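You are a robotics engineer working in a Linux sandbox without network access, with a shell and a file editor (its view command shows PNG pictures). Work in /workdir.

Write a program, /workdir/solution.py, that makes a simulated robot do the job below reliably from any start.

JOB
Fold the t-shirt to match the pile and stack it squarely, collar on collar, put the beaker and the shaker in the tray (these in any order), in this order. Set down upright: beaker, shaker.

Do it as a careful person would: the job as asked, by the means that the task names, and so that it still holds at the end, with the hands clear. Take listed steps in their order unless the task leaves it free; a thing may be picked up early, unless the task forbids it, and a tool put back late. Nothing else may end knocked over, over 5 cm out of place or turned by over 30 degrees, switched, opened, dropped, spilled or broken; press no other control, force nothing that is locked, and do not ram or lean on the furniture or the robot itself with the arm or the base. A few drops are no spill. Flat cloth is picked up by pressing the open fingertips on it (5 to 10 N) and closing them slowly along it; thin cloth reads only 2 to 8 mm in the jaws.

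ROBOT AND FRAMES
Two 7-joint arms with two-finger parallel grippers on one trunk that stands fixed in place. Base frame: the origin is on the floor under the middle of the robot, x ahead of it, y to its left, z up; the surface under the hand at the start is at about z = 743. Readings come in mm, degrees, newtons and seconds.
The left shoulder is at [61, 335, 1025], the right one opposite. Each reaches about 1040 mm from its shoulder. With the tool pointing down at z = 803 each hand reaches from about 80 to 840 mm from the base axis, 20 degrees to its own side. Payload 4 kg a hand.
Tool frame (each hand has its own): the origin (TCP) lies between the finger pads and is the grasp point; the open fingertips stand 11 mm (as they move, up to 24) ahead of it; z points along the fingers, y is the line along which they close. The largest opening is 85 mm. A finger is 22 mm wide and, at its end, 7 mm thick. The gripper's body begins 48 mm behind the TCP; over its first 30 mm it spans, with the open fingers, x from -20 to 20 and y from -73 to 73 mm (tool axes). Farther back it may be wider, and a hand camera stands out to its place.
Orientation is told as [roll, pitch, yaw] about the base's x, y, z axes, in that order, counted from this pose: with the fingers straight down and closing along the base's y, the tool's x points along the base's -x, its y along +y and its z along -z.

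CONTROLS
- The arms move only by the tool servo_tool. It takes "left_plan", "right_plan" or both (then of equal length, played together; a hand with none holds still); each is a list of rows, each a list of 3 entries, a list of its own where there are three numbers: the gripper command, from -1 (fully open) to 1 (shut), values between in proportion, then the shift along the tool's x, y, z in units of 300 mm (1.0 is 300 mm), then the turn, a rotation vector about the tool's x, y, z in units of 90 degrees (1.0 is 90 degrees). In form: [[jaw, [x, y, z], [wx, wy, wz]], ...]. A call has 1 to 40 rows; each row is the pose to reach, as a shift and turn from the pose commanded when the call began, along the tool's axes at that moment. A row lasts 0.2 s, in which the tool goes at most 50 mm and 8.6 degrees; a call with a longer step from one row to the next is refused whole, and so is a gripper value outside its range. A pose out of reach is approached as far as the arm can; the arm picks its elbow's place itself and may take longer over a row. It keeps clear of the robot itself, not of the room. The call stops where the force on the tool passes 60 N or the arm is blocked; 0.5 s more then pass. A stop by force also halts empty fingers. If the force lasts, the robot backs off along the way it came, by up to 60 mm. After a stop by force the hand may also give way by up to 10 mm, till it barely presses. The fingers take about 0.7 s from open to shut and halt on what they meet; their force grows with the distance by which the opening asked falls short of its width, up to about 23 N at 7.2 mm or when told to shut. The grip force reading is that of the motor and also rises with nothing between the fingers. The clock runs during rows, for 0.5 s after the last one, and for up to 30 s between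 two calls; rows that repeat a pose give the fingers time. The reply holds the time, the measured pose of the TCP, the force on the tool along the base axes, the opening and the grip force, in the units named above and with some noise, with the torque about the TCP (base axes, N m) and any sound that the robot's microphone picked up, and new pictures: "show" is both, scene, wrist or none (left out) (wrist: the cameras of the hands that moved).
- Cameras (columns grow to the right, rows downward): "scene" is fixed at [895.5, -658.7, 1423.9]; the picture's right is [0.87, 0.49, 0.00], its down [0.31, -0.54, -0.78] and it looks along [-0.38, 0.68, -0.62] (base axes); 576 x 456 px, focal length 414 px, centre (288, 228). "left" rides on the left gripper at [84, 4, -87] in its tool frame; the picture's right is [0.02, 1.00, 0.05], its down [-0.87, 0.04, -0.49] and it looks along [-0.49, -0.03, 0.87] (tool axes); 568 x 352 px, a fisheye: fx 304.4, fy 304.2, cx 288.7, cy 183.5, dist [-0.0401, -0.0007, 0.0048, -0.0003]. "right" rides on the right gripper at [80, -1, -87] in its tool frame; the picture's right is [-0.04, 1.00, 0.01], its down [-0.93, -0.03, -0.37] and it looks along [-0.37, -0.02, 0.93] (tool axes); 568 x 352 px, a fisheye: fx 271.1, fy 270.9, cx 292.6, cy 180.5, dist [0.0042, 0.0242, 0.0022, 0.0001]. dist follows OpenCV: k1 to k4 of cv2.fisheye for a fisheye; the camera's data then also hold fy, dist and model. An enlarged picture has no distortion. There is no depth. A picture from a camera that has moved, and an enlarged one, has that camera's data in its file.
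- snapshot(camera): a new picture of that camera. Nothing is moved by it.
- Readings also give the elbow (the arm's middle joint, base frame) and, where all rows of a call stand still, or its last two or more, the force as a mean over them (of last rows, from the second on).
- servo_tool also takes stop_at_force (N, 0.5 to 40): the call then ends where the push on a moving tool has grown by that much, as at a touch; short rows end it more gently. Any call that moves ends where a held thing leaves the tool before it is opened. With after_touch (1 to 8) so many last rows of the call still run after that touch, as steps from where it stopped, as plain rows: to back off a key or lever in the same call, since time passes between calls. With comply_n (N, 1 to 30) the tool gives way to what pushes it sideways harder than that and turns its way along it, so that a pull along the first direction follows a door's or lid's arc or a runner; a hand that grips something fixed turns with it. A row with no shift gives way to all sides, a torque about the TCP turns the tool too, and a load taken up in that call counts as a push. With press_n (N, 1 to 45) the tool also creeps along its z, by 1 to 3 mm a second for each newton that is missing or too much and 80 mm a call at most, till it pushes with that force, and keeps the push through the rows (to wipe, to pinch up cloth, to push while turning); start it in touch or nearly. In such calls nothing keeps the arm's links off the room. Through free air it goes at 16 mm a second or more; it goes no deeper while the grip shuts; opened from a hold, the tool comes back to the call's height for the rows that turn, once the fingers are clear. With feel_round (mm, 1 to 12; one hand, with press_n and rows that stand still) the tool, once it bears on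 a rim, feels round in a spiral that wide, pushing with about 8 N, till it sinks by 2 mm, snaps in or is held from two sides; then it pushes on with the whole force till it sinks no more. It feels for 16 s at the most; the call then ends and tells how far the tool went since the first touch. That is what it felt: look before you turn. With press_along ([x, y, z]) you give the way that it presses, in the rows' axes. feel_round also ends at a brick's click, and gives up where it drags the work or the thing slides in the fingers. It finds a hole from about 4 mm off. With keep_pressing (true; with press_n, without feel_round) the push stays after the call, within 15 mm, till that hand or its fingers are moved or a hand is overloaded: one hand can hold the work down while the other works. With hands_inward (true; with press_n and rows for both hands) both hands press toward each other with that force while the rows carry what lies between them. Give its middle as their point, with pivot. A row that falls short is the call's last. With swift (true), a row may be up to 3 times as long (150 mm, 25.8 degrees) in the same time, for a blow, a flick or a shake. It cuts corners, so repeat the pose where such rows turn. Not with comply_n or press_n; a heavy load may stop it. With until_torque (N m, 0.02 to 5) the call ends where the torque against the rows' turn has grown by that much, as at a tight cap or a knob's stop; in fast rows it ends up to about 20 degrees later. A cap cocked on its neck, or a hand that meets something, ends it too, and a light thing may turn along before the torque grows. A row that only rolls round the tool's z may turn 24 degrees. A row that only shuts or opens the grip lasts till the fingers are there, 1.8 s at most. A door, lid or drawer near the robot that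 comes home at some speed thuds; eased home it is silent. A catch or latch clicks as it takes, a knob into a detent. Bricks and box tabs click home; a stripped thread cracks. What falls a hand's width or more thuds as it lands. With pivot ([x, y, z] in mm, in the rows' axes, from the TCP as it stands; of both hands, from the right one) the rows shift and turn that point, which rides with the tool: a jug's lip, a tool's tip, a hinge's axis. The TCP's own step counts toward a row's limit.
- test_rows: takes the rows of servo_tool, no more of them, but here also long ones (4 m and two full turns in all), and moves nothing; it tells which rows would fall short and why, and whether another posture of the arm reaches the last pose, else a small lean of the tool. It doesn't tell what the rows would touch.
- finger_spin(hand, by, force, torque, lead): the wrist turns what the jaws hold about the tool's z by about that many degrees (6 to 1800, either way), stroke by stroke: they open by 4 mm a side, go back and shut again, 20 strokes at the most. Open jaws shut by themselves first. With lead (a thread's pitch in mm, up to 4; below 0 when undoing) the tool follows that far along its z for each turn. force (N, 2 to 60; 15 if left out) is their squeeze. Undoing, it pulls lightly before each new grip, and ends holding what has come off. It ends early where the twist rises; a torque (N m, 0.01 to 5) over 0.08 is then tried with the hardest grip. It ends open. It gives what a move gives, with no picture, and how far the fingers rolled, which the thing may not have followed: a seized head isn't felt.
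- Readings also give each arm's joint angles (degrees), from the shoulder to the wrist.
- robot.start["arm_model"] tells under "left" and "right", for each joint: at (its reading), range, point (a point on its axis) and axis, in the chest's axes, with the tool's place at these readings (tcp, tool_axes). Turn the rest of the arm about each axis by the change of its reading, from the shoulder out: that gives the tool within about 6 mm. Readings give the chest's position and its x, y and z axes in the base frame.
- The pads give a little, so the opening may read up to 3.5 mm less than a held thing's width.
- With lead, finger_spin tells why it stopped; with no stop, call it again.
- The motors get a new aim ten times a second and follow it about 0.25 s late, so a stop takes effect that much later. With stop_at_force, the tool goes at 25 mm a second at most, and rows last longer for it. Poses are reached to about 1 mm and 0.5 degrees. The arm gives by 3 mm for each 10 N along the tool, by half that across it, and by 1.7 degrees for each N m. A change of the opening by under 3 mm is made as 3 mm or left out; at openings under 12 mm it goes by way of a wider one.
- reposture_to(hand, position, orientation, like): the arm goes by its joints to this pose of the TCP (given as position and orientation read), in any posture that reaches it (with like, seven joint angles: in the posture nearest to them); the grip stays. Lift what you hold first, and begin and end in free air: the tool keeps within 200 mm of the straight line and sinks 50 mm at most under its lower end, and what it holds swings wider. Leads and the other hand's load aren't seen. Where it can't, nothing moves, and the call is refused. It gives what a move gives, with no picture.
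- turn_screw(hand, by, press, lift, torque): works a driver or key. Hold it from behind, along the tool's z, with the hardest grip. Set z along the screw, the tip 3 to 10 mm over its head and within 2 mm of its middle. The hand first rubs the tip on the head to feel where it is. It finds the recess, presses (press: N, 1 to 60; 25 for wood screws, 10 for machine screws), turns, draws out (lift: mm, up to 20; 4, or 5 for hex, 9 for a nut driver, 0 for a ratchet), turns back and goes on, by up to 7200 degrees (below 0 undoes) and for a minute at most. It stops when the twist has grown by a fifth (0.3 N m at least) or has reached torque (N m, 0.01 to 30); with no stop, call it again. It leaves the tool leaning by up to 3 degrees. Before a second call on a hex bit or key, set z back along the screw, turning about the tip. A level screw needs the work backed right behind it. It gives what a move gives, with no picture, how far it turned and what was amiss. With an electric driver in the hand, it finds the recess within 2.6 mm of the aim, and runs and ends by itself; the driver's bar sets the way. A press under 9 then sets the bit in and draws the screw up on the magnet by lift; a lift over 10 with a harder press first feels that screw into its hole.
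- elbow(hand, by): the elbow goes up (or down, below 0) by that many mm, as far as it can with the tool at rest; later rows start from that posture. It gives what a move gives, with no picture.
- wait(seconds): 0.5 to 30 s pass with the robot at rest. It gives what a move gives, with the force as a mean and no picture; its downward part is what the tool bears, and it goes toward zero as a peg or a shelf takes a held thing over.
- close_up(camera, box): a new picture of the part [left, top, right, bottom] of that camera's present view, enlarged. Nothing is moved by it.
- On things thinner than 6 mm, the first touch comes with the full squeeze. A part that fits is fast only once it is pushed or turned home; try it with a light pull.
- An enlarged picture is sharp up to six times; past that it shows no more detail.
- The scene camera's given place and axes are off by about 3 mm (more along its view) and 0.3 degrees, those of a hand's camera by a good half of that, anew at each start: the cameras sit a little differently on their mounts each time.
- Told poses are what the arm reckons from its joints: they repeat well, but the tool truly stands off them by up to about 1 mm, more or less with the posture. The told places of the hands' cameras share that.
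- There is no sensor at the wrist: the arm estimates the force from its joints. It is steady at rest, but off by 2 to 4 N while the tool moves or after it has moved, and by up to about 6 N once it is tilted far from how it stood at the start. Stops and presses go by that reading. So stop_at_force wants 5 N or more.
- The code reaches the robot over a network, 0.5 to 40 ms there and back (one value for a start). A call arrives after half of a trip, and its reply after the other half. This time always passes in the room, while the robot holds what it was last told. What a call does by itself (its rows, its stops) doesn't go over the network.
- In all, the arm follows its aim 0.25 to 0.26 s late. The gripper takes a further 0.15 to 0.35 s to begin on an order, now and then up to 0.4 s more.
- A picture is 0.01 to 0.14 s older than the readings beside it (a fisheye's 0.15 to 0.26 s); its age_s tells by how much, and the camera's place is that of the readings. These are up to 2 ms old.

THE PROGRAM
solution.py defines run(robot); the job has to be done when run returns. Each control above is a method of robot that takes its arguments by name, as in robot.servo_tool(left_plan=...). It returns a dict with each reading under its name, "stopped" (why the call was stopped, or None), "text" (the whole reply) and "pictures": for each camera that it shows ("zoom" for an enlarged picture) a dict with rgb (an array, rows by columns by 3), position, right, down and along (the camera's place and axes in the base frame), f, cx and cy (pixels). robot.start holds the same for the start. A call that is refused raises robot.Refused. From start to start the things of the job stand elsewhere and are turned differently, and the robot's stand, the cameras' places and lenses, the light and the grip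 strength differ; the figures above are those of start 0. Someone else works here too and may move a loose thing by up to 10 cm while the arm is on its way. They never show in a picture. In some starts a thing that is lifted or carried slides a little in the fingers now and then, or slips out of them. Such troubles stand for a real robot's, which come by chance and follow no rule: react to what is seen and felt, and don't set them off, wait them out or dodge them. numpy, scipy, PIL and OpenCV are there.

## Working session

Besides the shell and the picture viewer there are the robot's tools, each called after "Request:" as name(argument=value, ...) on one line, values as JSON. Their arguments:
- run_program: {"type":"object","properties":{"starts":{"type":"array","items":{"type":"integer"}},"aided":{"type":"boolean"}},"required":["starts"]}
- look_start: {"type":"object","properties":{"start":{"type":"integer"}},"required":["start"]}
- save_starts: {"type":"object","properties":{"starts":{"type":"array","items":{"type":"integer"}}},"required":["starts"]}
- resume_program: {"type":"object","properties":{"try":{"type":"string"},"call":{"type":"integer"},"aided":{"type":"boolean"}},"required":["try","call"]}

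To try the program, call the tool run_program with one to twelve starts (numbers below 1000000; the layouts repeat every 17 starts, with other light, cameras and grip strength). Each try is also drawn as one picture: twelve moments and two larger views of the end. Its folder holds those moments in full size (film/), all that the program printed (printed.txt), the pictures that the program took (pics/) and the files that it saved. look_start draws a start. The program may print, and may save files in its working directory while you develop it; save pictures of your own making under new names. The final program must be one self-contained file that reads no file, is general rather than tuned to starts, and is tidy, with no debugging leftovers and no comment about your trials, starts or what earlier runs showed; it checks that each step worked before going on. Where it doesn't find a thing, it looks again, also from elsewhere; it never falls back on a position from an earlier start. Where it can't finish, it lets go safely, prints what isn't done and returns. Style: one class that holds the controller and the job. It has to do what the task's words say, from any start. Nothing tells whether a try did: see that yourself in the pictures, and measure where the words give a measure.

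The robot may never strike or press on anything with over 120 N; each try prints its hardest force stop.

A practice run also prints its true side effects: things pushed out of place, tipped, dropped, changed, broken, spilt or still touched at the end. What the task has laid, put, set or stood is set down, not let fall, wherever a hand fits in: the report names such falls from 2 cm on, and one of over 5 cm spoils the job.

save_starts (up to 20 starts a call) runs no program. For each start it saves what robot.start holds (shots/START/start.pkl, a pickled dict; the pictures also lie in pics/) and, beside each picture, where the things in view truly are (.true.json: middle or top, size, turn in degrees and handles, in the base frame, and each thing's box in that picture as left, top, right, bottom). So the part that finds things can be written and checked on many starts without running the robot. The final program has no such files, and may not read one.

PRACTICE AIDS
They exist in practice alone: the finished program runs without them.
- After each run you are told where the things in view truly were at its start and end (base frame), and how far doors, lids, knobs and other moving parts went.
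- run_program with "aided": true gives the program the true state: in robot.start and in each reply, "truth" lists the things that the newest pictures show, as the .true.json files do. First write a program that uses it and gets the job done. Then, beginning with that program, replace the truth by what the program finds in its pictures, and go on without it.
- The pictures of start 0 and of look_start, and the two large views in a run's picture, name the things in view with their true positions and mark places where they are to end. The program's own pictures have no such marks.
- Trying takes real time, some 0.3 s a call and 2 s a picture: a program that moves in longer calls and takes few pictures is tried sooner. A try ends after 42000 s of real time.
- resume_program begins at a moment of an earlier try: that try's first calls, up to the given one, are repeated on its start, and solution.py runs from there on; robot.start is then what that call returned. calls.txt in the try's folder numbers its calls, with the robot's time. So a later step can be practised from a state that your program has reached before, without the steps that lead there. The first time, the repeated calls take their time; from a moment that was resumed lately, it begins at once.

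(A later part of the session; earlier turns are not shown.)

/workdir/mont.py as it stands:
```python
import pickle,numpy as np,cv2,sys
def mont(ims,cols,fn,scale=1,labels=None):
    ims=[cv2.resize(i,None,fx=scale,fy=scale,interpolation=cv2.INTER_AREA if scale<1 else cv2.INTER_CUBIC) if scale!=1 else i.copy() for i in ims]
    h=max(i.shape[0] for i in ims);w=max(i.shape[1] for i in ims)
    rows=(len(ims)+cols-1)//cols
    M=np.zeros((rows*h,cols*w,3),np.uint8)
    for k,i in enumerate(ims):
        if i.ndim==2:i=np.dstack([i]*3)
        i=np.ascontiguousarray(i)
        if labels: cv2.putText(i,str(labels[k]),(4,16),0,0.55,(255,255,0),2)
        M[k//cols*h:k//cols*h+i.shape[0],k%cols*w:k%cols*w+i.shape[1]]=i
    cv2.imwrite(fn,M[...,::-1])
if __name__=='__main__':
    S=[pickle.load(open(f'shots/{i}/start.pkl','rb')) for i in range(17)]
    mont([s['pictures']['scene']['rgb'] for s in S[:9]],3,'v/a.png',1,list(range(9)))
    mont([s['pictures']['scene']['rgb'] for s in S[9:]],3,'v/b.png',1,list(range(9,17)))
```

```bash
cd /workdir && cat src/50_cloth.py src/55_spread.py src/60_fold.py
```

```text
    # ------------------------------------------------------------------ handling cloth

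    def see_shirt(self, around, radius=350.0, hands=HANDS):
        """The shirt's patch on the table, from above."""
        for _ in range(3):
            self.travel(**{hand: self.overhead(hand, around + 150 * SIDE[hand] * self.along - 60 * self.ahead, 400)
                           for hand in hands})
            views = [self.look(hand, around, radius, level=3) for hand in hands]
            seen = np.any([view["seen"] for view in views], axis=0)
            cloth = seen & np.all([view["cloth"] | ~view["seen"] for view in views], axis=0)
            cloth &= ~morph(self.pile["mask"], cv2.MORPH_DILATE, 12) & (self.on_table(GRID)[..., 1] < self.ends[1])
            parts = blobs(filled(morph(morph(cloth, cv2.MORPH_OPEN, 2), cv2.MORPH_CLOSE, 4)), 12000)
            if parts:
                self.places["shirt"], around = parts[0], middle(parts[0])
                if len(hands) == 1 or seen[morph(parts[0], cv2.MORPH_DILATE, 6)].all():
                    break
            radius += 100
        if not parts:
            raise Trouble("the shirt was not found")
        return {"mask": parts[0], "outline": outline(parts[0]), "printed": parts[0] & ~cloth, "views": views}

    def lane(self):
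        """Where the free part of the table begins and ends, along the table."""
        return self.on_table(GRID[self.places["pile"] | self.places["tray"]])[:, 1].max() + 20, self.ends[1]

    def pinch(self, gap, **poses):
        """Press the open fingertips on the cloth and close them; tells whether every hand got hold."""
        for hand in sorted(poses, key=lambda hand: -poses[hand][X]):
            self.reposture(hand, self.above(hand, poses[hand], 170))
        self.travel(60, **{hand: changed(at, gap=gap, up=60) for hand, at in poses.items()})
        for gap, push in ((gap, 8), (gap + 14, 11)):
            empty = {hand: changed(at, gap=gap, up=7) for hand, at in poses.items() if not self.holds(hand)}
            if empty:
                self.move(speed=110, **{hand: [changed(at, up=25)] * (0 if self.at[hand][GAP] else 4) + [at]
                                        for hand, at in empty.items()})
                self.play({hand: [changed(self.at[hand], gap=gap * share) for share in (1, 1, 1, 1, 0.5, 0)]
                           for hand in empty}, press_n=push)
            for hand in empty:
                self.at[hand][:3] += 0.3 * push * tool_axes(self.at[hand])[:, 2]  # the arm's give
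        return self.holds(*poses)

    def holds(self, *hands):
        return all(self.at[hand][GAP] == 0 and self.gap(hand) > 0.5 for hand in hands)

    def let_go(self, rise=2.0, **strokes):
        """Open the fingers and stroke off over the edge that they held, which lays it flat."""
        self.set_gap(45, *strokes)
        paths = {}
        for hand, stroke in strokes.items():
            end = changed(self.at[hand], self.at[hand][:2] + stroke, up=rise)
            paths[hand] = [self.reaching(hand, end), self.above(hand, self.reaching(hand, changed(end, up=55)), 0)]
        self.move(speed=150, **paths)

    def reaching(self, hand, at):
        """The pose with its fingers tipped away from the shoulder as far as the arm's stretch demands."""
        way = heading(self.azimuth(hand, at) - at[TURN])
        for _ in range(10):
            if self.joints_for(hand, at)[1] < 12:
                at = at + [0, 0, 1.4 * abs(way[1]), 0, *(3 * way), 0]
        return at

    def follow(self, poses):
        """Lead the hands that hold the cloth through their poses; bring it back if it slips or catches."""
        done, last = 0, min(len(path) for path in poses.values()) - 1
        for skip in range(1, 4):
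            stopped = self.move(740, 125, **{hand: path[min(done + skip, last):] for hand, path in poses.items()})
            misses = sum(np.linalg.norm(path[:, :3] - self.at[hand][:3], axis=1) for hand, path in poses.items())
            if misses[-1] < 25:
                return
            done += misses[done:].argmin()
            if stopped or not self.holds(*poses):
                break
        self.move(740, 125, **{hand: [changed(at, up=10) for at in path[done::-1]] for hand, path in poses.items()})
        self.let_go(**dict.fromkeys(poses, 0))
        raise Trouble("the cloth slipped or caught")

    def carry_cloth(self, poses, stroke, gap=PINCH, rise=2.0, spread=0.0):
        """Pinch the cloth at the first poses, lead it through the others and stroke off, onward and apart."""
        if poses is None:
            raise Trouble("the hands cannot make that move with the cloth")
        if not self.pinch(gap, **{hand: path[0] for hand, path in poses.items()}):
            self.let_go(**dict.fromkeys(poses, 0))
            raise Trouble("the fingers missed the cloth")
        self.follow(poses)
        between = np.mean([path[-1, :2] for path in poses.values()], axis=0)
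        self.let_go(rise, **{hand: stroke + spread * unit(path[-1, :2] - between) for hand, path in poses.items()})

    def swings(self, grips, facings, stations, final_facings, level=0.0):
        """Choices for carrying two places of an edge through stations of middle, height, bearing and width.

        The facings are the edge's outward normals at those places, at the start and at the end.
        """
        line = bearing(grips[0] - grips[1]), distance(*grips)
        stations = [(np.mean(grips, axis=0), level + up, *line) for up in (0, 30)] + stations
        keys, choices = np.array([[*place, *rest] for place, *rest in stations]), []
        for order in permutations(HANDS):
            angles = wrap(keys[:, 3] - 90 * SIDE[order[0]])
            if np.abs(angles).max() > 120:
                continue
            rows, choice = resample(np.c_[keys[:, :3], angles, keys[:, 4]], 40), {}
            arm, progress = heading(rows[:, 3] + 90).T * rows[:, 4:] / 2, np.linspace(0, 1, len(rows))
            for hand, *ends in zip(order, facings, final_facings):
                slants = np.array([bearing(facing) for facing in ends]) - angles[[0, -1]]
                side = np.sign(np.prod(np.cos(np.radians(slants))))
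                choice[hand] = np.c_[rows[:, :2] + SIDE[hand] * arm, rows[:, 2],
                                     rows[:, 3] + 90 + np.interp(progress, [0.1, 0.7], wrap(slants, 180)),
                                     np.interp(progress, [0.1, 0.9], [1, side])]
            choices.append(choice)
        return choices

    # ------------------------------------------------------------------ spreading the shirt

    def spread(self):
        """Work the shirt till it lies flat on its front, with its collar toward the robot."""
        around, held, lays = middle(self.places["shirt"]), [], 0
        for _ in range(16):
            shirt = self.see_shirt(around)
            match = match_shirt(shirt["mask"])
            if self.lies_ready(shirt, match, 16 + 3 * lays):
                return shirt, match
            try:
                around = self.lay_flat(shirt, match)
                lays += around is not None
                if around is None:
                    around, held = self.draw_out(shirt, match, held)
            except Trouble as trouble:
                self.report(trouble)
                around = middle(shirt["mask"])
        raise Trouble("the shirt would not lie flat")

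    def lies_ready(self, shirt, match, slack):
        """Whether the shirt lies on its front in the place for folding, with its outline true within a slack."""
        neck, angle = match["neck"], match["angle"]
        missing = sample(clearance_map(shirt["mask"]), neck + turned(EDGE, angle))
        extra = cKDTree(np.vstack([EDGE, FABRIC])).query(turned(shirt["outline"] - neck, -angle))[0]
        return (missing[np.abs(EDGE[:, 1]) < SHOULDER[1]].max() < slack
                and max(missing.max(), extra.max()) < 1.7 * slack
                and shirt["printed"].sum() * CELL ** 2 < 600
                and abs(wrap(angle - bearing(self.ahead))) < 20
                and 10 < self.on_table(shirt["outline"])[:, 0].min() < 100)

    def free_point(self, shirt, match, wishes, side):
        """The first of several points of the shirt's edge, on one side, that lies free on the table, or None."""
        points = (edge_point(shirt, match, np.multiply(wish, (1, side))) for wish in wishes)
        return next((point for point in points if point and sample(clearance_map(~self.table), point[1]) > 8), None)

    def lay_flat(self, shirt, match):
        """Lift the shirt by its shoulders, or else its hem, and lay it out; returns where, or None.

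        If the arms cannot bring it onto its front at once, it is laid crosswise for a second go.
        """
        chest = np.linalg.norm(FABRIC - CHEST, axis=1) < 40
        face_up = sample(shirt["printed"], match["fabric"][chest]).mean() > 0.12
        down = (-1) ** (round(match["folds"][len(EDGE):][chest].mean()) + face_up)
        for wishes in (np.outer([1, 0.85, 0.7], self.SHOULDER), HEM - [(0, 30), (0, 55)]):
            points = [self.free_point(shirt, match, wishes, side) for side in (1, -1)]
            if None in points:
                continue
            for turn, mirror in ((0, down), (90, down), (90, -down), (0, -down), (180, down), (180, -down)):
                poses, around, trail = self.plan_lay(match, points, bearing(self.ahead) + turn, mirror)
                if poses:
                    onward, apart = (-15, 65) if wishes[0][0] < CUFF[0] else (35, 25)
                    self.carry_cloth(poses, -onward * trail, spread=apart)
                    return around
        return None

    def plan_lay(self, match, points, angle, mirror):
        """Poses that lift the shirt by two points of its edge and lay it with its hem toward a bearing.

        Also gives the shirt's new middle and the way that it trails from the hands.
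        """
        keys, places, normals = map(np.array, zip(*points))
        flat = turned(np.vstack([EDGE[keys] - BITE * EDGE_NORMALS[keys], EDGE]) * [1, mirror], angle)
        beyond, along = self.on_table(flat).T
        flat += (45 - beyond.min()) * self.ahead + max(self.lane()[0] + 20 - along.min(), -along.mean()) * self.along
        end, line = flat[:2].mean(0), flat[0] - flat[1]
        trail = unit(left_of(line)) * np.sign((flat.mean(0) - end) @ left_of(line))
        length, width = ((flat - end) @ trail).max(), np.linalg.norm(line) - self.SLACK
        start = end + (length + 50) * trail
        over = (match["fabric"].mean(0) + start) / 2 - 100 * self.FLING * trail
        stations = [(over, (0.75 + 0.3 * self.FLING) * length, bearing(places[0] - places[1]), width),
                    (start, length + 35, bearing(line), width), (end, 8, bearing(line), width)]
        facings = turned(EDGE_NORMALS[keys] * [1, mirror], angle)
        poses = self.steer_hands(self.swings(places - BITE * normals, normals, stations, facings))
        if poses and self.FLING:
            turning = np.argmin(np.linalg.norm((poses["left"] + poses["right"])[:, :3] / 2 - [*start, self.table_z + length + 35], axis=1))
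            rows = np.arange(len(poses["left"])) - turning
            poses = {hand: path[(rows % 2 == 0) | (np.abs(rows) > 6)] for hand, path in poses.items()}
        return poses, flat.mean(0), trail

    def choose_tip(self, shirt, match, shunned):
        """A corner of the shirt that lies free, or else a tip of its outline away from the shunned places."""
        border = shirt["outline"][sample(clearance_map(~self.table), shirt["outline"]) > 12]
        bulk = sample(cv2.GaussianBlur(np.float32(shirt["mask"]), (0, 0), 30 / CELL), border)
        merit = np.linalg.norm(border - middle(shirt["mask"]) + self.chance.normal(0, 15, 2), axis=1) - 600 * bulk
        for place in shunned:
            merit -= 300 * (np.linalg.norm(border - place, axis=1) < 150)
        for wish in (CUFF - 12, HEM - (0, 16)):
            for corner in filter(None, (self.free_point(shirt, match, [wish], side) for side in (1, -1))):
                merit += 600 * (np.linalg.norm(border - corner[1], axis=1) < 25)
        return border[merit.argmax()]

    def bite_at(self, shirt, tip):
        """Where to pinch a tip of the outline, and the bearing of the edge there."""
        inward = unit(middle(shirt["mask"] & (np.linalg.norm(GRID - tip, axis=-1) < 35)) - tip)
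        return tip + 1.4 * BITE * inward, bearing(inward) + 90

    def draw_out(self, shirt, match, shunned):
        """Hang the shirt from a tip and trail it along the table, which brings out its farthest corner.

        Returns where it then lies, and places not to hang it from next: they may hold two layers together.
        """
        first, last = self.lane()
        end = min(last - 70, max(first + 60, -230) + 720)
        start, end = self.spot(200, max(first + 60, end - 720)), self.spot(200, end)
        grip, edge = self.bite_at(shirt, self.choose_tip(shirt, match, shunned))
        across = edge + wrap(bearing(self.ahead) - edge, 180)
        path = resample([(*grip, 0, edge, 1), (*grip, 60, edge, 1), (*(middle(shirt["mask"]) + start) / 2, 450, across, 1),
                         (*start, 530, across, 1), (*end, 20, across, 1)], 45)
        self.go_home("right")
        poses = self.steer_hands([{"left": path}])
        if poses is None or not self.pinch(PINCH + 4, left=poses["left"][0]):
            self.let_go(left=0)
            return middle(shirt["mask"]), [grip]
        self.follow(poses)
        around = self.open_out(end)
        return around, [self.at[hand][:2] for hand in HANDS[:1 + len(shunned) % 2]]

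    def open_out(self, held):
        """Take the trailing corner with the right hand too, stretch the shirt and lay it out; returns where."""
        shirt = self.see_shirt(held - 280 * self.along, hands=["right"])
        tail = shirt["outline"][np.linalg.norm(shirt["outline"] - held, axis=1).argmax()]
        grip, edge = self.bite_at(shirt, tail)
        poses = self.steer_hands([{"right": np.array([(*grip, up, edge, 1) for up in (0, 30, 60)])}])
        if distance(grip, held) < 280 or not poses or not self.pinch(PINCH + 4, right=poses["right"][0]):
            self.let_go(left=50 * self.along, right=0)
            return middle(shirt["mask"])
        centre, width = max(self.lane()[0] + 330, 0), distance(grip, held) - 25

        def pair(beyond, height):
            return {hand: self.within_reach(hand, pose(self.spot(beyond, centre + SIDE[hand] * width / 2),
                                                       self.table_z + height, bearing(self.ahead), height / 12))
                    for hand in HANDS}

        self.move(spin=70, **{hand: [changed(self.at[hand], up=45), at] for hand, at in pair(300, 420).items()})
        slack_pull = self.force("right") - self.force("left")
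        for _ in range(6):
            width += 20
            self.move(**pair(300, 420))
            pull = (self.force("right") - self.force("left") - slack_pull)[:2] @ self.along / 2
            if pull > 2.5 or width > distance(HEM, CUFF * (1, -1)) - 25 or not self.holds(*HANDS):
                break
        width -= 10
        stations = [pair(520, 400), pair(310, 205), pair(100, 9)]
        self.move(spin=70, **{hand: [station[hand] for station in stations] for hand in HANDS})
        if not self.arrived("left", stations[-1]["left"]):
            self.move(**stations[-1])
        self.let_go(**{hand: 45 * SIDE[hand] * self.along for hand in HANDS})
        return self.spot(230, centre)

    # ------------------------------------------------------------------ folding and stacking

    def fold_sides(self, shirt, match):
        """Turn both sleeves and sides onto the back, till the shirt is as wide as the pile."""
        neck, angle, half = match["neck"], match["angle"], self.pile["width"] / 2
        for _ in range(6):
            border = turned(shirt["outline"] - neck, -angle)
            side = max((1, -1), key=lambda side: np.sum(side * border[:, 1] > half + 25))
            border = border * [1, side]
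            sleeve = border[(border[:, 0] > SHOULDER[0] + 20) & (border[:, 0] < CUFF[0] + 15)]
            skirt = border[border[:, 0] > 0.75 * HEM[0]]
            skirt = skirt[np.abs(skirt[:, 0] - skirt[skirt.sum(1).argmax(), 0] + 20) < 4]
            tips = [part[part[:, 1].argmax()] for part in (sleeve, skirt)]
            grips = [tip - (0, bite) for tip, bite in zip(tips, (1.4 * BITE, BITE)) if tip[1] > half + 25]
            if not grips:
                return shirt, angle
            try:
                self.fold_over([neck + turned(grip * (1, side), angle) for grip in grips],
                               neck + turned((0, side * (half + 8)), angle), heading(angle + 90))
            except Trouble as trouble:
                self.report(trouble)
            shirt = self.see_shirt(middle(shirt["mask"]), 320)
            border, normals = ring(shirt["outline"], 6)
            neck, angle = settle_guess(cKDTree(border), normals, neck, angle)
            if sample(shirt["mask"], neck + turned(FABRIC[np.abs(FABRIC[:, 1]) < half - 15], angle)).mean() < 0.92:
                break
        raise Trouble("the shirt's sides did not fold straight")

    def fold_over(self, grips, crease, across):
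        """Pinch one or two places and lead them in an arc over a crease."""
        arc, paths = np.linspace(0, np.pi, 13), []
        for grip in grips:
            arm = (grip - crease) @ across
            heights = 0.85 * abs(arm) * np.abs(np.sin(arc)) ** 1.5 + (6 + abs(arm) * self.WIPE) * arc / np.pi
            paths.append(np.c_[grip + np.outer(arm * (np.cos(arc) - 1), across), heights,
                               np.full(len(arc), bearing(across) + 90), np.cos(arc)])
        poses = self.steer_hands([dict(zip(order, paths)) for order in permutations(HANDS)])
        self.carry_cloth(poses, -45 * np.sign(arm) * across, gap=PINCH + 6, rise=5)

    def end_grips(self, mask, axis, bite):
        """Two places to pinch side by side, that far inside the end of a folded shirt that an axis points from."""
        border = turned(outline(mask), -bearing(axis))
        end = border[np.abs(border[:, 0] - border[:, 0].min() - 50) < 15, 1]
        ends = [(border[np.abs(border[:, 1] - side) < 8, 0], side)
                for side in (end.max() + end.min() + np.array([SPAN, -SPAN])) / 2]
        ends = [(rim[rim < border[:, 0].min() + 50], side) for rim, side in ends]
        if not all(len(rim) for rim, _ in ends):
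            raise Trouble("the folded shirt is too narrow")
        return turned([(np.median(rim) + bite, side) for rim, side in ends], bearing(axis))

    def fold_across(self, shirt, angle):
        """Bring the hem over onto the shoulders; returns the folded shirt, with its axis from collar to fold."""
        centre, axis, length, width = rectangle(shirt["outline"])
        if abs(width - self.pile["width"]) > 22 or length < 0.9 * HEM[0]:
            raise Trouble("the folded sides do not match the pile")
        axis *= np.sign(axis @ heading(angle))
        grips = self.end_grips(shirt["mask"], -axis, 1.4 * BITE)
        way = centre + (self.STAIR + 1.4 * BITE - length / 2) * axis - grips.mean(0)
        arm, line = np.linalg.norm(way) / 2, (bearing(mirrored(grips[0] - grips[1], 0, axis)), distance(*grips))
        stations = [(grips.mean(0) + share * way, height, *line)
                    for share, height in ((0.25, 0.65 * arm), (0.5, 0.85 * arm), (0.75, 0.65 * arm), (1, 20))]
        poses = self.steer_hands(self.swings(grips, [axis] * 2, stations, [-axis] * 2))
        self.carry_cloth(poses, -45 * axis, gap=PINCH + 8, rise=4)
        folded = self.see_shirt(centre - length / 4 * axis, 220)
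        return squared(folded["mask"], bearing(axis))

    def stack(self, folded):
        """Lift the folded shirt by its shoulders and hem, and lay it on the pile with its front up."""
        pile, axis, length = self.pile, folded["axis"], folded["length"]
        grips = self.end_grips(folded["mask"], axis, self.DEEP)
        local = turned(grips - folded["centre"], -bearing(axis))
        goals = pile["centre"] + turned(local * [-1, 1], bearing(pile["axis"]))
        end, hanging = goals.mean(0), length / 2 - local[:, 0].mean()
        top, line = self.pile_height + 16, (bearing(goals[0] - goals[1]), distance(*goals))
        stations = [(grips.mean(0) + share * hanging * axis, height, bearing(grips[0] - grips[1]), line[1])
                    for share, height in ((0.35, 0.65 * hanging), (0.7, top + hanging + 30))]
        stations += [(end - share * hanging * pile["axis"], top + height, *line)
                     for share, height in ((1, hanging + 30), (1, hanging - 10), (0.5, 0.6 * hanging), (0, 0))]
        poses = self.steer_hands(self.swings(grips, [-axis] * 2, stations, [pile["axis"]] * 2))
        self.carry_cloth(poses, 55 * pile["axis"], gap=2 * self.DEEP + 4, rise=6)

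    def fold_and_stack(self):
        folded = self.fold_across(*self.fold_sides(*self.spread()))
        if max(abs(folded[size] - self.pile[size]) for size in ("length", "width")) > 24 or folded["fill"] < 0.85:
            raise Trouble("the folded shirt does not match the pile")
        self.go_home("left")
        self.find_pile()
        self.stack(folded)
        self.go_home("left")
        self.see_folded(self.pile["centre"], self.pile_height + 10)
        del self.places["shirt"]

    # ------------------------------------------------------------------ the job

    def report(self, trouble):
        print(f"Trying again: {trouble}.")

    def persist(self, step, tries):
        """Do a step; when it goes wrong, let go, look at everything afresh and try it again."""
        for left in reversed(range(tries)):
            try:
                return step()
            except (Trouble, self.robot.Refused) as trouble:
                if not left:
                    raise
                self.report(trouble)
                self.set_gap(OPEN, *HANDS)
                self.take_stock()
```

```bash
cd /workdir && cat base.py e6.py build.py dbg.py; cat sm.sh lg.sh
```

```text
class Base(Job):
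    def report(s,t): log('TROUBLE',t)
    def measure_cup(s,view,name):
        c=Job.measure_cup(s,view,name); t=s.robot.truth.get(name)
        if t: log('CUP',name,c and (I(c[0]-t['centre'][:2]),I(2*c[1]-t['size'][0])),t['tilt'])
        return c
    def cup_is_there(s,*a):
        r=Job.cup_is_there(s,*a); log('THERE',r); return r
    def keep(s,rgb,mask,printed,lines=()):
        t=s.robot.truth.get('teal t-shirt'); m=t['own_corners']+[t['neck']] if t else []
        save_map(f'map{s.robot.n:03}',rgb*1.15,m,lines)
        np.savez_compressed(f'see{s.robot.n:03}.npz',mask=mask,printed=printed,truth=m,frame=[s.origin,s.ahead,s.lane()],z=s.table_z)
    def see_shirt(s,*a,**k):
        r=Job.see_shirt(s,*a,**k); v=r['views']
        use=v[0]['seen']&(((GRID-middle(r['mask']))@s.along>0)|~v[-1]['seen'])
        s.keep(np.where(use[...,None],v[0]['rgb'],v[-1]['rgb']),r['mask'],r['printed'])
        log('SEE',s.robot.n,'area',r['mask'].sum()*4,'rect',I(rectangle(r['outline'])[2:]))
        return r
    def see_folded(s,place,level,*a,**k):
        r=Job.see_folded(s,place,level,*a,**k)
        if _sys._getframe(1).f_code.co_name!='find_pile': s.keep(r['view']['rgb'],r['mask'],r['printed'],[outline(s.pile['mask'])])
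        log('FOLDED',s.robot.n,I(r['centre']),round(bearing(r['axis']),1),I([r['length'],r['width']]),round(r['mask'].sum()*4/r['length']/r['width'],3))
        return r
    def let_go(s,*a,**k):
        if _sys._getframe(1).f_code.co_name=='carry_cloth':
            for h in k: s.robot.snapshot(camera=h)
        return Job.let_go(s,*a,**k)
    def judge(s):
        c,a=s.pile['centre'],bearing(s.pile['axis'])
        try:
            s.travel(right=s.within_reach('right',pose(c+turned((-40,190),a),s.table_z+110,a-80,75,gap=OPEN)))
            s.look('right',c,170)
        except Exception as e: log('no side view',e)
        t,p=s.robot.truth.get('teal t-shirt'),s.robot.truth.get('folded teal t-shirt')
        if t: log('RESULT',I(turned(np.array(t['corners']+[t['neck']])[:,:2]-s.true_pile['centre'][:2],-s.true_pile['yaw']-90)),'top',t['top_z']-s.true_pile['foot_top_z'][1])
    def survey(s):
        Job.survey(s); s.true_pile=s.robot.truth.get('folded teal t-shirt')
    def stack(s,f):
        log('DO stack',s.robot.n,I([f['length'],f['width'],100*f['fill']]),round(bearing(f['axis'])-bearing(s.ahead),1)); return Job.stack(s,f)
def _trace(name):
    def wrapped(s,*a,**k):
        log('DO',name,s.robot.n,*[round(x['score'],2) for x in a if isinstance(x,dict) and 'score' in x],*(['S' if EDGE[a[1][0][0]][0]<200 else 'H',round(a[2]-bearing(s.ahead)),a[3]] if name=='plan_lay' else []))
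        return getattr(Job,name)(s,*a,**k)
    setattr(Base,name,wrapped)
for _n in ('plan_lay','draw_out','fold_sides','fold_over','fold_across','fill_tray'): _trace(_n)
class Dev(Base):
    SHOULDER=SHOULDER; SLACK=5; STAIR=15; FLING=0
    def main(s):
        s.survey()
        T=s.robot.truth;p=T['folded teal t-shirt']
        s.rng=np.random.default_rng(int(abs(p['centre'][0]*1000+p['centre'][1])))
        s.WIPE=[0.04,0.1][s.rng.integers(2)]; s.DEEP=[17,22][s.rng.integers(2)]; s.FLING=int(s.rng.integers(2))
        log('VARIANT',s.WIPE,s.DEEP)
        try: s.clear_the_table()
        except Trouble as t: s.report(t)
        s.persist(s.fold_and_stack,2)
        s.judge()
        s.persist(s.fill_tray,3); s.go_home(*HANDS)
    def lies_ready(s,shirt,b,slack):
        neck,angle=b['neck'],b['angle'];m=shirt['mask']
        missing = sample(clearance_map(m), neck + turned(EDGE, angle))
        extra = cKDTree(np.vstack([EDGE, FABRIC])).query(turned(outline(m) - neck, -angle))[0]
        if m.sum()*4>115000: log('NOTE',f'F{s.FLING}',I([missing[np.abs(EDGE[:, 1]) < SHOULDER[1]].max(),missing.max(),extra.max()]))
        s.FLING=1-s.FLING
        r=Base.lies_ready(s,shirt,b,slack+10*(_time.time()-_T0>2600))
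        if not r and _time.time()-_T0>3600: raise Exception('time')
        return r
import sys,glob
s=''.join(open(f).read() for f in sorted(glob.glob('src/*.py')))
if len(sys.argv)>1:
    if '\ndef run(robot)' in s: s=s[:s.index('\ndef run(robot)')]
    import pickle; s+='\n_MODEL = '+repr(pickle.load(open('shots/3/start.pkl','rb'))['arm_model'])+'\n'
    s+=open('dbg.py').read()+''.join(open(f).read() for f in sys.argv[1:])
compile(s,'solution.py','exec')
open('solution.py','w').write(s)


# ---------------------------------------------------------------- debug harness
import time as _time, pickle as _pickle, traceback as _tb, sys as _sys
np.set_printoptions(precision=1, suppress=True, linewidth=200)
_LOG = open('log.txt', 'w', buffering=1)
_T0 = _time.time()
def log(*a): print(*a, file=_LOG)
def I(v): return str(np.rint(np.asarray(v, float)).astype(int).tolist()).replace(' ', '')
class Spy:
    def __init__(s, robot):
        s.r = robot; s.start = robot.start; s.Refused = robot.Refused; s.n = 0; s.truth = {}; s.job = None
        s.take(robot.start); s.meta = []
    def take(s, r):
        for t in r.get('truth') or []:
            if t['name'] == 'tray' and 'top' not in t: continue
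            if t['name'].startswith('folded') and t['name'] in s.truth and t['centre'][2] < s.truth[t['name']]['centre'][2] - 8: continue
            s.truth[t['name']] = t
    def __getattr__(s, name):
        def call(**kw):
            f = _sys._getframe(1); who = []
            while f and len(who) < 3:
                if f.f_code.co_name not in ('play', 'move', 'wrapped') and not f.f_code.co_name.startswith('<'): who.append(f.f_code.co_name)
                f = f.f_back
            try: r = getattr(s.r, name)(**kw)
            except s.Refused as e:
                log('  REFUSED', name, who, str(e)[:300]); raise
            s.n += 1; s.take(r)
            o = f'#{s.n} {name[:5]} {"<".join(who)} w{_time.time()-_T0:.0f}'
            if 'left_position' in r:
                o += f' t{r["time"]}'
                old = s.job.reading; s.job.reading = r
                for h in HANDS:
                    if h + '_plan' in kw or kw.get('hand') == h or name == 'wait':
                        m = s.job.measured_pose(h)
                        o += f' {h[0].upper()}{I(m[:2])} h{m[2]-s.job.table_z:.1f} {I(m[3:6])} g{m[6]} F{s.job.force(h)} j{I(r[h+"_joint angles"])}'
                s.job.reading = old
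                if r['stopped']: o += ' STOP ' + str(r['stopped'])[:200]
                for k in r:
                    if 'sound' in k or 'heard' in k: o += f' {k}:{r[k]}'
            log(o)
            sh = [t for t in r.get('truth') or [] if t['name'] == 'teal t-shirt']
            if r.get('pictures'):
                s.meta.append(dict(n=s.n, who=who, camera=kw.get('camera'), at={h: s.job.at[h].copy() for h in HANDS}, z=s.job.table_z, shirt=sh[0] if sh else None))
                _pickle.dump(s.meta, open('meta.pkl', 'wb'))
            if sh:
                o = f'      shirt {I(sh[0]["own_corners"])} neck{I(sh[0]["neck"])} open{sh[0]["lies_open"]} top{sh[0]["top_z"]-s.job.table_z:.0f}'
                if o != s.__dict__.get('lastsh'): log(o)
                s.lastsh = o
            return r
        return call
def save_map(name, rgb, marks=(), lines=()):
    im = np.ascontiguousarray(np.clip(rgb * 200, 0, 255).astype(np.uint8))
    for k, L in enumerate(lines):
        cv2.polylines(im, [np.rint(to_cells(L)[:, ::-1]).astype(np.int32)], True, [(255, 0, 0), (0, 0, 255), (255, 0, 255)][k % 3], 1)
    for k, p in enumerate(marks):
        cv2.circle(im, tuple(int(c) for c in to_cells(p)[::-1]), 4, [(255, 0, 0), (255, 255, 0), (255, 0, 255), (0, 0, 255)][k % 4], -1)
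    cv2.imwrite(name + '.jpg', im[::-1, ::-1, ::-1], [cv2.IMWRITE_JPEG_QUALITY, 93])
def run(robot):
    spy = Spy(robot); spy.resumed = None
    if robot.start.get('time', 1) != 0 or 'arm_model' not in robot.start:
        st = dict(robot.wait(seconds=0.5)); spy.resumed = st['time']; log('RESUMED', st['time'])
        st['arm_model'] = _MODEL; st['pictures'] = {h: robot.snapshot(camera=h)['pictures'][h] for h in HANDS}
        spy.start = st
    job = Dev(spy); spy.job = job
    try: job.main()
    except Exception:
        log(_tb.format_exc()); print(_tb.format_exc()[-100:])
    log('END', f'w{_time.time()-_T0:.0f} cpu{_time.process_time():.0f}')
#!/bin/bash
# sm.sh RUN [starts]: one-line story of each start
r=$1; shift; L="$@"; [ -z "$L" ] && L=$(ls -d runs/${r}_start* | sed 's/.*start//' | sort -n)
for s in $L; do echo -n "$s: "; grep -E '^(VARIANT|DO|TROUBLE|END|RESULT|NOTE)' runs/${r}_start$s/log.txt | sed -E 's/^DO //; s/TROUBLE the/!/; s/TROUBLE/!/; s/plan_lay/lay/; s/draw_out/draw/; s/fold_//; s/ \[[0-9]+, [0-9]+\]//; s/ cpu.*//; s/VARIANT/V/' | cut -c1-${W:-60} | uniq | tr '\n' ';'; echo; done
#!/bin/bash
# lg.sh RUN START pattern [n]
grep -E "$3" runs/$1_start$2/log.txt | sed -E 's/ j\[[^]]*\]//g; s/ servo / /; s/<[a-z_<]*//' | cut -c1-${5:-190} | head -${4:-40}
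```

```bash
cd /workdir && ./sm.sh 015 | cut -c1-900
```

```text
0: V 0.04 22;! shaker did not get to its place;draw 96 -0.02;lay 121 0.39 S 0 -1;NOTE F0 [18,44,8];lay 135 0.63 H 0 1;NOTE F1 [10,68,9];lay 149 0.71 S 0 1;NOTE F0 [12,28,12];sides 163 0.8;over 163;! a hand does not get to its place;over 174;! a hand does not get to its place;over 185;! a hand does not get to its place;over 196;! a hand does not get to its place;over 207;over 220;! shirt's sides did not fold straight;draw 242 0.34;NOTE F0 [133,133,24];lay 265 0.64 S 0 1;lay 265 0.64 S 90 1;NOTE F1 [11,12,15];lay 279 0.82 S 0 1;NOTE F0 [20,42,18];sides 293 0.66;over 293;! a hand does not get to its place;over 304;! a hand does not get to its place;over 315;! a hand does not get to its place;over 326;! a hand does not get to its place;over 337;! a hand does not get to its place;over 348;! a hand does not get to its place;END w3476;
1: V 0.1 22;draw 69 -0.0;lay 94 0.39 H 0 -1;lay 94 0.39 H 90 -1;NOTE F1 [18,54,18];lay 109 0.76 S 0 -1;lay 122 0.46 H 0 1;NOTE F1 [17,46,16];lay 136 0.68 S 0 1;NOTE F0 [12,34,9];sides 150 0.8;over 150;over 164;! shirt's sides did not fold straight;draw 186 0.33;lay 211 0.36 S 0 -1;NOTE F1 [65,78,21];lay 225 0.45 H 0 1;NOTE F0 [14,57,9];END w3686;
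2: V 0.1 17;draw 72 0.0;lay 98 0.43 H 0 -1;lay 98 0.43 H 90 -1;NOTE F0 [13,57,8];lay 113 0.77 S 0 -1;draw 126 0.24;lay 149 0.43 S 0 1;lay 149 0.43 S 90 1;NOTE F1 [17,17,20];lay 164 0.77 S 0 1;NOTE F0 [22,50,12];sides 177 0.64;over 177;! shirt's sides did not fold straight;draw 199 0.37;END w3709;
3: V 0.1 22;draw 71 0.02;lay 96 0.39 H 0 -1;lay 96 0.39 H 90 -1;NOTE F0 [20,28,14];lay 111 0.73 S 0 -1;lay 124 0.36 H 0 -1;lay 124 0.36 H 90 -1;NOTE F0 [20,78,8];lay 139 0.6 S 0 -1;NOTE F1 [50,87,11];lay 153 0.52 H 0 1;NOTE F0 [14,50,8];sides 167 0.71;over 167;over 180;across 193;stack 211 [227,199,91] -8.5;RESULT [[-174,74],[99,-95],[134,66],[-102,207],[-137,164]] t;fill_tray 228;! a hand does not get to its place;fill_tray 264;! a hand does not get to its place;fill_tray 284;END w3511;
4: V 0.1 17;draw 67 -0.0;lay 92 0.42 H 0 -1;lay 92 0.42 H 90 -1;NOTE F1 [74,121,13];lay 107 0.4 H 0 -1;NOTE F0 [23,62,11];lay 121 0.51 S 0 1;NOTE F1 [13,27,10];sides 135 0.78;over 135;over 149;across 163;stack 181 [223,188,91] 1.8;RESULT [[-187,115],[105,-83],[126,60],[-106,218],[-143,175]];fill_tray 198;! a hand does not get to its place;fill_tray 215;! a hand does not get to its place;fill_tray 232;END w2897;
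5: V 0.1 22;draw 87 0.03;lay 113 0.41 H 0 -1;lay 113 0.41 H 90 -1;NOTE F0 [32,38,8];lay 127 0.56 S 0 -1;NOTE F1 [52,52,20];lay 140 0.43 H 0 1;NOTE F0 [64,72,20];lay 154 0.35 S 0 1;NOTE F1 [9,48,14];lay 168 0.69 S 0 1;NOTE F0 [7,36,25];sides 182 0.78;over 182;over 195;across 208;stack 231 [223,197,92] -5.3;RESULT [[-49,91],[-40,-96],[138,-80],[138,87],[111,-6]] top ;fill_tray 249;END w3669;
6: V 0.04 22;draw 71 0.05;draw 96 0.17;lay 121 0.35 H 0 -1;lay 121 0.35 H 90 -1;NOTE F1 [51,86,13];lay 136 0.43 H 0 1;NOTE F0 [37,80,11];lay 149 0.48 S 0 1;NOTE F1 [25,25,11];lay 163 0.69 S 0 1;NOTE F0 [25,25,15];sides 177 0.82;over 177;over 190;across 204;stack 222 [233,193,90] -6.7;RESULT [[-178,94],[82,-89],[127,44],[-39,186],[-88,160]] top;fill_tray 239;! a hand does not get to its place;fill_tray 256;! a hand does not get to its place;fill_tray 273;END w3650;
7: V 0.1 22;! beaker did not get to its place;! beaker could not be gripped;! cups could not be moved out of the shirt's way;draw 240 -0.0;lay 265 0.41 H 0 -1;lay 265 0.41 H 90 -1;NOTE F0 [41,57,8];lay 280 0.64 S 0 -1;NOTE F1 [74,74,8];lay 293 0.64 H 0 1;NOTE F0 [4,32,9];sides 307 0.79;over 307;over 320;across 334;stack 352 [225,181,93] -4.0;RESULT [[-174,126],[99,-94],[116,85],[-52,201],[-98,169]] to;fill_tray 369;! beaker was not found standing;END w3184;
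9: V 0.04 17;draw 68 0.01;draw 93 0.17;! cloth slipped or caught;draw 109 0.17;lay 134 0.49 S 0 -1;NOTE F1 [46,46,23];lay 148 0.6 S 0 1;NOTE F0 [28,28,12];lay 162 0.69 S 0 1;NOTE F1 [38,38,11];lay 176 0.62 H 0 1;NOTE F0 [9,38,12];sides 190 0.7;over 190;over 203;! shirt's sides did not fold straight;draw 226 0.33;lay 252 0.4 S 0 1;lay 252 0.4 S 90 1;NOTE F1 [31,31,19];END w3772;
10: V 0.04 22;! shaker did not get to its place;! shaker could not be gripped;! cups could not be moved out of the shirt's way;draw 250 0.02;lay 275 0.41 H 0 -1;lay 275 0.41 H 90 -1;NOTE F0 [39,82,8];lay 290 0.4 S 0 -1;draw 303 0.16;lay 326 0.37 S 0 1;lay 326 0.37 S 90 1;NOTE F1 [37,37,17];lay 340 0.58 H 0 1;NOTE F0 [13,50,8];sides 353 0.67;over 353;over 366;across 380;stack 398 [218,192,96] -4.5;RESULT [[-182,117],[95,-91],[131,41],[-66,214],[-107,176]] t;fill_tray 415;! shaker could not be gripped;fill_tray 486;! shaker could not be gripped;fill_tray 535;END w4098;
13: V 0.1 22;draw 67 -0.02;lay 92 0.42 H 0 -1;lay 92 0.42 H 90 -1;NOTE F1 [22,67,14];lay 107 0.61 S 0 -1;NOTE F0 [34,64,13];lay 120 0.54 S 0 1;NOTE F1 [32,50,10];lay 134 0.65 S 0 1;NOTE F0 [18,19,11];sides 148 0.71;over 148;over 162;across 176;stack 194 [214,182,93] 4.8;RESULT [[-69,71],[-68,-92],[133,-74],[124,85],[79,10]] top 4;fill_tray 211;END w3482;
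14: V 0.04 17;draw 78 -0.03;draw 102 0.28;NOTE F1 [66,66,20];lay 127 0.43 H 0 -1;lay 127 0.43 H 90 -1;NOTE F0 [39,55,8];lay 142 0.59 S 0 1;NOTE F1 [39,39,8];lay 156 0.55 H 0 1;NOTE F0 [16,37,12];sides 170 0.66;over 170;over 183;! shirt's sides did not fold straight;draw 206 0.33;lay 231 0.31 S 0 -1;lay 231 0.31 S 90 -1;END w3757;
```

```bash
cd /workdir && grep -n -B14 "does not get to its place" runs/015_start0/log.txt | head -36 | cut -c1-330; echo; grep -n -B12 "does not get to its place" runs/015_start3/log.txt | head -16 | cut -c1-260
```

```text
224-SEE 163 area 140992 rect [432,430]
225-NOTE F0 [12,28,12]
226-DO fold_sides 163 0.8
227-DO fold_over 163
228-#164 repos reposture<pinch<carry_cloth w1811 t339.5 L[741,268] h169.0 [1,0,0] g85.1 F[-0.2 -1.1 -1.6] j[5,62,-3,23,2,95,-6]
229-  REFUSED reposture_to ['reposture', 'pinch', 'carry_cloth'] it found no way there; nothing moved
230-#165 servo travel<pinch<carry_cloth w1813 t342.5 L[771,266] h61.2 [0,0,0] g32.0 F[ 1.1 -2.3 -1.8] j[3,72,-14,23,13,86,-8] R[512,257] h128.4 [1,29,0] g31.7 F[3.  0.6 1.6] j[64,57,2,50,28,62,-74]
231-#166 servo travel<pinch<carry_cloth w1814 t343.2 R[513,267] h121.0 [1,29,0] g31.7 F[1.4 0.8 1.5] j[64,59,2,47,28,63,-74]
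232-#167 servo travel<pinch<carry_cloth w1815 t344.7 R[513,267] h146.8 [1,29,0] g31.7 F[2.6 0.4 1.7] j[64,58,1,45,27,66,-72]
233-  REFUSED reposture_to ['reposture', 'travel', 'pinch'] it found no way there; nothing moved
234-#168 servo travel<pinch<carry_cloth w1816 t345.4 R[512,271] h140.3 [0,29,0] g31.7 F[ 2.1 -0.1  1.5] j[65,58,1,44,27,66,-72]
235-#169 servo travel<pinch<carry_cloth w1817 t346.9 R[512,271] h140.6 [1,29,0] g31.7 F[ 2.7 -0.3  1.6] j[64,58,1,44,27,66,-72]
236-  REFUSED reposture_to ['reposture', 'travel', 'pinch'] it found no way there; nothing moved
237-#170 servo travel<pinch<carry_cloth w1817 t347.6 R[512,272] h139.8 [1,29,0] g31.7 F[ 3.4 -0.7  2.2] j[65,59,1,44,27,66,-72]
238:TROUBLE a hand does not get to its place
--
241-#173 close look<see_shirt<see_shirt w1821
242-#174 close look<see_shirt<see_shirt w1822
243-SEE 174 area 141064 rect [432,431]
244-DO fold_over 174
245-#175 repos reposture<pinch<carry_cloth w1825 t357.8 L[742,269] h170.9 [0,0,0] g85.1 F[-0.3  1.  -1.5] j[5,62,-2,23,2,95,-6]
246-  REFUSED reposture_to ['reposture', 'pinch', 'carry_cloth'] it found no way there; nothing moved
247-#176 servo travel<pinch<carry_cloth w1827 t360.6 L[770,266] h58.9 [0,0,0] g32.4 F[-0.5 -2.4 -0.9] j[3,72,-14,23,13,85,-8] R[510,257] h127.0 [0,29,0] g32.0 F[1.7 0.3 1.3] j[64,57,0,49,29,63,-74]
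248-#177 servo travel<pinch<carry_cloth w1828 t361.3 R[510,264] h120.8 [0,29,0] g32.0 F[1.8 1.2 0.3] j[64,58,1,48,29,63,-75]
249-#178 servo travel<pinch<carry_cloth w1829 t362.8 R[510,264] h148.2 [0,29,0] g32.0 F[ 4.2 -1.1  0.7] j[64,57,0,46,28,66,-73]
250-  REFUSED reposture_to ['reposture', 'travel', 'pinch'] it found no way there; nothing moved
251-#179 servo travel<pinch<carry_cloth w1829 t363.5 R[510,270] h140.0 [0,29,0] g32.0 F[2.6 1.2 0.9] j[65,59,1,44,28,66,-73]
252-#180 servo travel<pinch<carry_cloth w1830 t365.0 R[510,271] h139.7 [0,29,0] g32.0 F[2.1 1.  1.4] j[65,59,1,44,28,66,-73]
253-  REFUSED reposture_to ['reposture', 'travel', 'pinch'] it found no way there; nothing moved
254-#181 servo travel<pinch<carry_cloth w1831 t365.7 R[511,271] h138.2 [0,29,0] g32.0 F[2.9 1.4 1.6] j[64,59,1,44,28,66,-73]
255:TROUBLE a hand does not get to its place
--
258-#184 close look<see_shirt<see_shirt w1835
259-#185 close look<see_shirt<see_shirt w1836
260-SEE 185 area 141168 rect [432,431]
261-DO fold_over 185

369-#251 servo travel<sight_cup<take_cup w3473 t541.1 R[775,-340] h168.7 [-1,25,0] g85.0 F[-0.1  0.8  1.6] j[-152,-68,-90,68,-85,79,40]
370-#252 wait rest<look<sight_cup w3473 t542.1 L[406,327] h517.7 [0,30,0] g84.7 F[-0.5  0.8 -0.4] j[36,-18,20,84,14,84,-14] R[775,-340] h169.2 [-1,25,0] g85.0 F[0.  0.6 1.4] j[-152,-68,-90,68,-85,79,40]
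371-#253 close look<sight_cup<take_cup w3474
372-CUP shaker ('[-3,-3]', '-2') 0
373-#254 servo travel<take_cup<carry_cup w3475 t543.9 R[799,-500] h155.5 [-13,18,0] g85.0 F[ 0.6 -0.7 -0.6] j[-175,-73,-86,42,-89,89,25]
374-#255 servo travel<take_cup<carry_cup w3476 t544.6 R[799,-500] h155.6 [-13,18,0] g85.0 F[ 0.7 -1.  -0.4] j[-175,-73,-86,42,-89,89,25]
375-#256 servo travel<take_cup<carry_cup w3476 t545.3 R[799,-500] h160.6 [-13,18,0] g85.0 F[ 1.5 -1.2  1. ] j[-176,-72,-89,41,-86,88,25]
376-  REFUSED reposture_to ['reposture', 'travel', 'take_cup'] it found no way there; nothing moved
377-#257 servo travel<take_cup<carry_cup w3477 t546.1 R[800,-500] h158.5 [-13,18,0] g85.0 F[ 0.9 -0.6  0.8] j[-175,-72,-89,42,-86,88,25]
378-#258 servo travel<take_cup<carry_cup w3478 t546.8 R[800,-499] h165.2 [-13,18,0] g85.0 F[ 0.9 -0.8  0.8] j[-176,-71,-89,41,-86,88,24]
379-  REFUSED reposture_to ['reposture', 'travel', 'take_cup'] it found no way there; nothing moved
380-#259 servo travel<take_cup<carry_cup w3479 t547.6 R[800,-501] h162.7 [-13,18,0] g85.0 F[ 0.5 -0.9  0.2] j[-176,-72,-89,41,-86,88,25]
381:TROUBLE a hand does not get to its place
--
394-#271 servo travel<sight_cup<take_cup w3488 t557.9 R[775,-340] h170.4 [-1,25,0] g85.0 F[1.  0.2 0.8] j[-151,-69,-88,68,-86,80,40]
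395-#272 wait rest<look<sight_cup w3489 t559.0 L[408,327] h520.0 [0,30,0] g84.7 F[-1.6 -1.5 -0.6] j[36,-17,20,82,14,85,-14] R[776,-339] h169.6 [-1,25,0] g85.0 F[1.3 0.7 0.3] j[-151,-69,-88,68,-87,80,40]
```

```bash
cd /workdir && cat mt.py mz.py off.py ed.py | head -90; python mt.py 4 0.9 runs/015_start1/see094.npz runs/015_start2/see098.npz runs/015_start4/see092.npz runs/015_start0/see121.npz
```

```text
from off import *
def draw(f,size=300):
    d=np.load(f); m=d['mask']; b=match_shirt(m); sh=dict(mask=m,outline=outline(m),printed=d['printed'])
    im=np.ascontiguousarray(cv2.imread(f.replace('see','map').replace('.npz','.jpg'))[::-1,::-1,::-1])
    px=lambda p:tuple(int(c) for c in np.rint(to_cells(p))[::-1])
    for p,s,fr in zip(b['edge'],b['shows'],b['folds']==0):
        cv2.circle(im,px(p),1,(255,160,0) if not fr else (0,255,0) if s else (0,0,0),-1)
    for W in (np.outer([1,.85,.7],SHOULDER),HEM-[(0,30),(0,55)]):
        for side in (1,-1):
            for w in W:
                g=edge_point(sh,b,np.array(w)*(1,side))
                if g: cv2.circle(im,px(g[1]),6,(255,0,0),1); cv2.line(im,px(g[1]),px(g[1]+40*g[2]),(255,0,0),2); break
    im=im[::-1,::-1]; p=np.argwhere(m[::-1,::-1]); c=(p.min(0)+p.max(0))//2
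    im=np.pad(im,((size//2,)*2,(size//2,)*2,(0,0)))[c[0]:c[0]+size,c[1]:c[1]+size]
    return im,f.split('start')[1].replace('/see',':')[:-4]+f' s{b["score"]:.2f}'
if __name__=='__main__':
    r=[draw(f) for f in sys.argv[3:]]
    mont([x[0] for x in r],int(sys.argv[1]),'v/a.png',float(sys.argv[2]),[x[1] for x in r])
import sys,cv2,numpy as np,glob
from mont import mont
# mz.py RUN COLS HALF SCALE start:n ...   (n<0 counts from the end)
run,cols,h,sc=sys.argv[1],int(sys.argv[2]),int(sys.argv[3]),float(sys.argv[4]);ims=[];lab=[]
for a in sys.argv[5:]:
    s,n=a.split(':');L=sorted(glob.glob(f'runs/{run}_start{s}/map*.jpg'))
    try: f=L[int(n)] if int(n)<0 else [x for x in L if int(x[-7:-4])<=int(n)][-1]
    except IndexError: continue
    m=np.load(f.replace('map','see').replace('.jpg','.npz'))['mask'][::-1,::-1];p=np.argwhere(m);c=(p.min(0)+p.max(0))//2
    im=np.pad(cv2.imread(f)[...,::-1],((h,h),(h,h),(0,0)));ims.append(im[c[0]:c[0]+2*h,c[1]:c[1]+2*h]);lab.append(s+':'+f[-7:-4])
mont(ims,cols,'v/a.png',sc,lab)
import glob,json,pickle,sys
exec(''.join(open(f).read() for f in sorted(glob.glob('/workdir/src/*.py'))))
from mont import mont
np.set_printoptions(precision=2,suppress=True,linewidth=200)
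def pic(f):
    p=json.load(open(f[:-4]+'.json'));p['rgb']=np.ascontiguousarray(cv2.imread(f)[...,::-1]);return p
import re,glob
def rep(f,a,b):
    f=glob.glob(f'/workdir/src/{f}*.py')[0] if not f.endswith('.py') else '/workdir/'+f
    s=open(f).read(); assert s.count(a)==1,(s.count(a),a); open(f,'w').write(s.replace(a,b))
def put(name,text):
    """replace the function or method of that name in src by text"""
    for f in sorted(glob.glob('/workdir/src/*.py')):
        s=open(f).read(); m=re.search(r'^( *)def '+name+r'\(.*\n(?:(?:\1 +.*)?\n)*',s,re.M)
        if m:
            open(f,'w').write(s[:m.start()]+(text.strip('\n')+('\n\n' if m.group(1) else '\n\n\n') if text else '')+s[m.end():]); return
    raise Exception(name)
```

View /workdir/v/a.png

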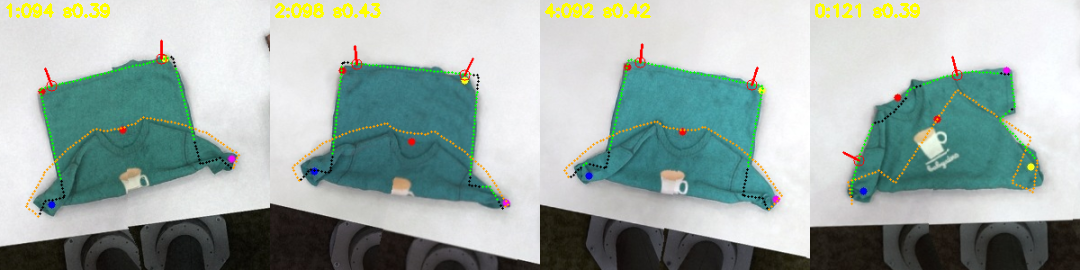

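```bash
cd /workdir && python mz.py 015 6 140 0.9 2:177 2:191 9:190 9:203 9:217 1:150 1:164 1:177 14:170 14:183 14:197 3:167 3:180 3:193 7:307 7:320 7:334 0:163
```

```text
(no output)
```

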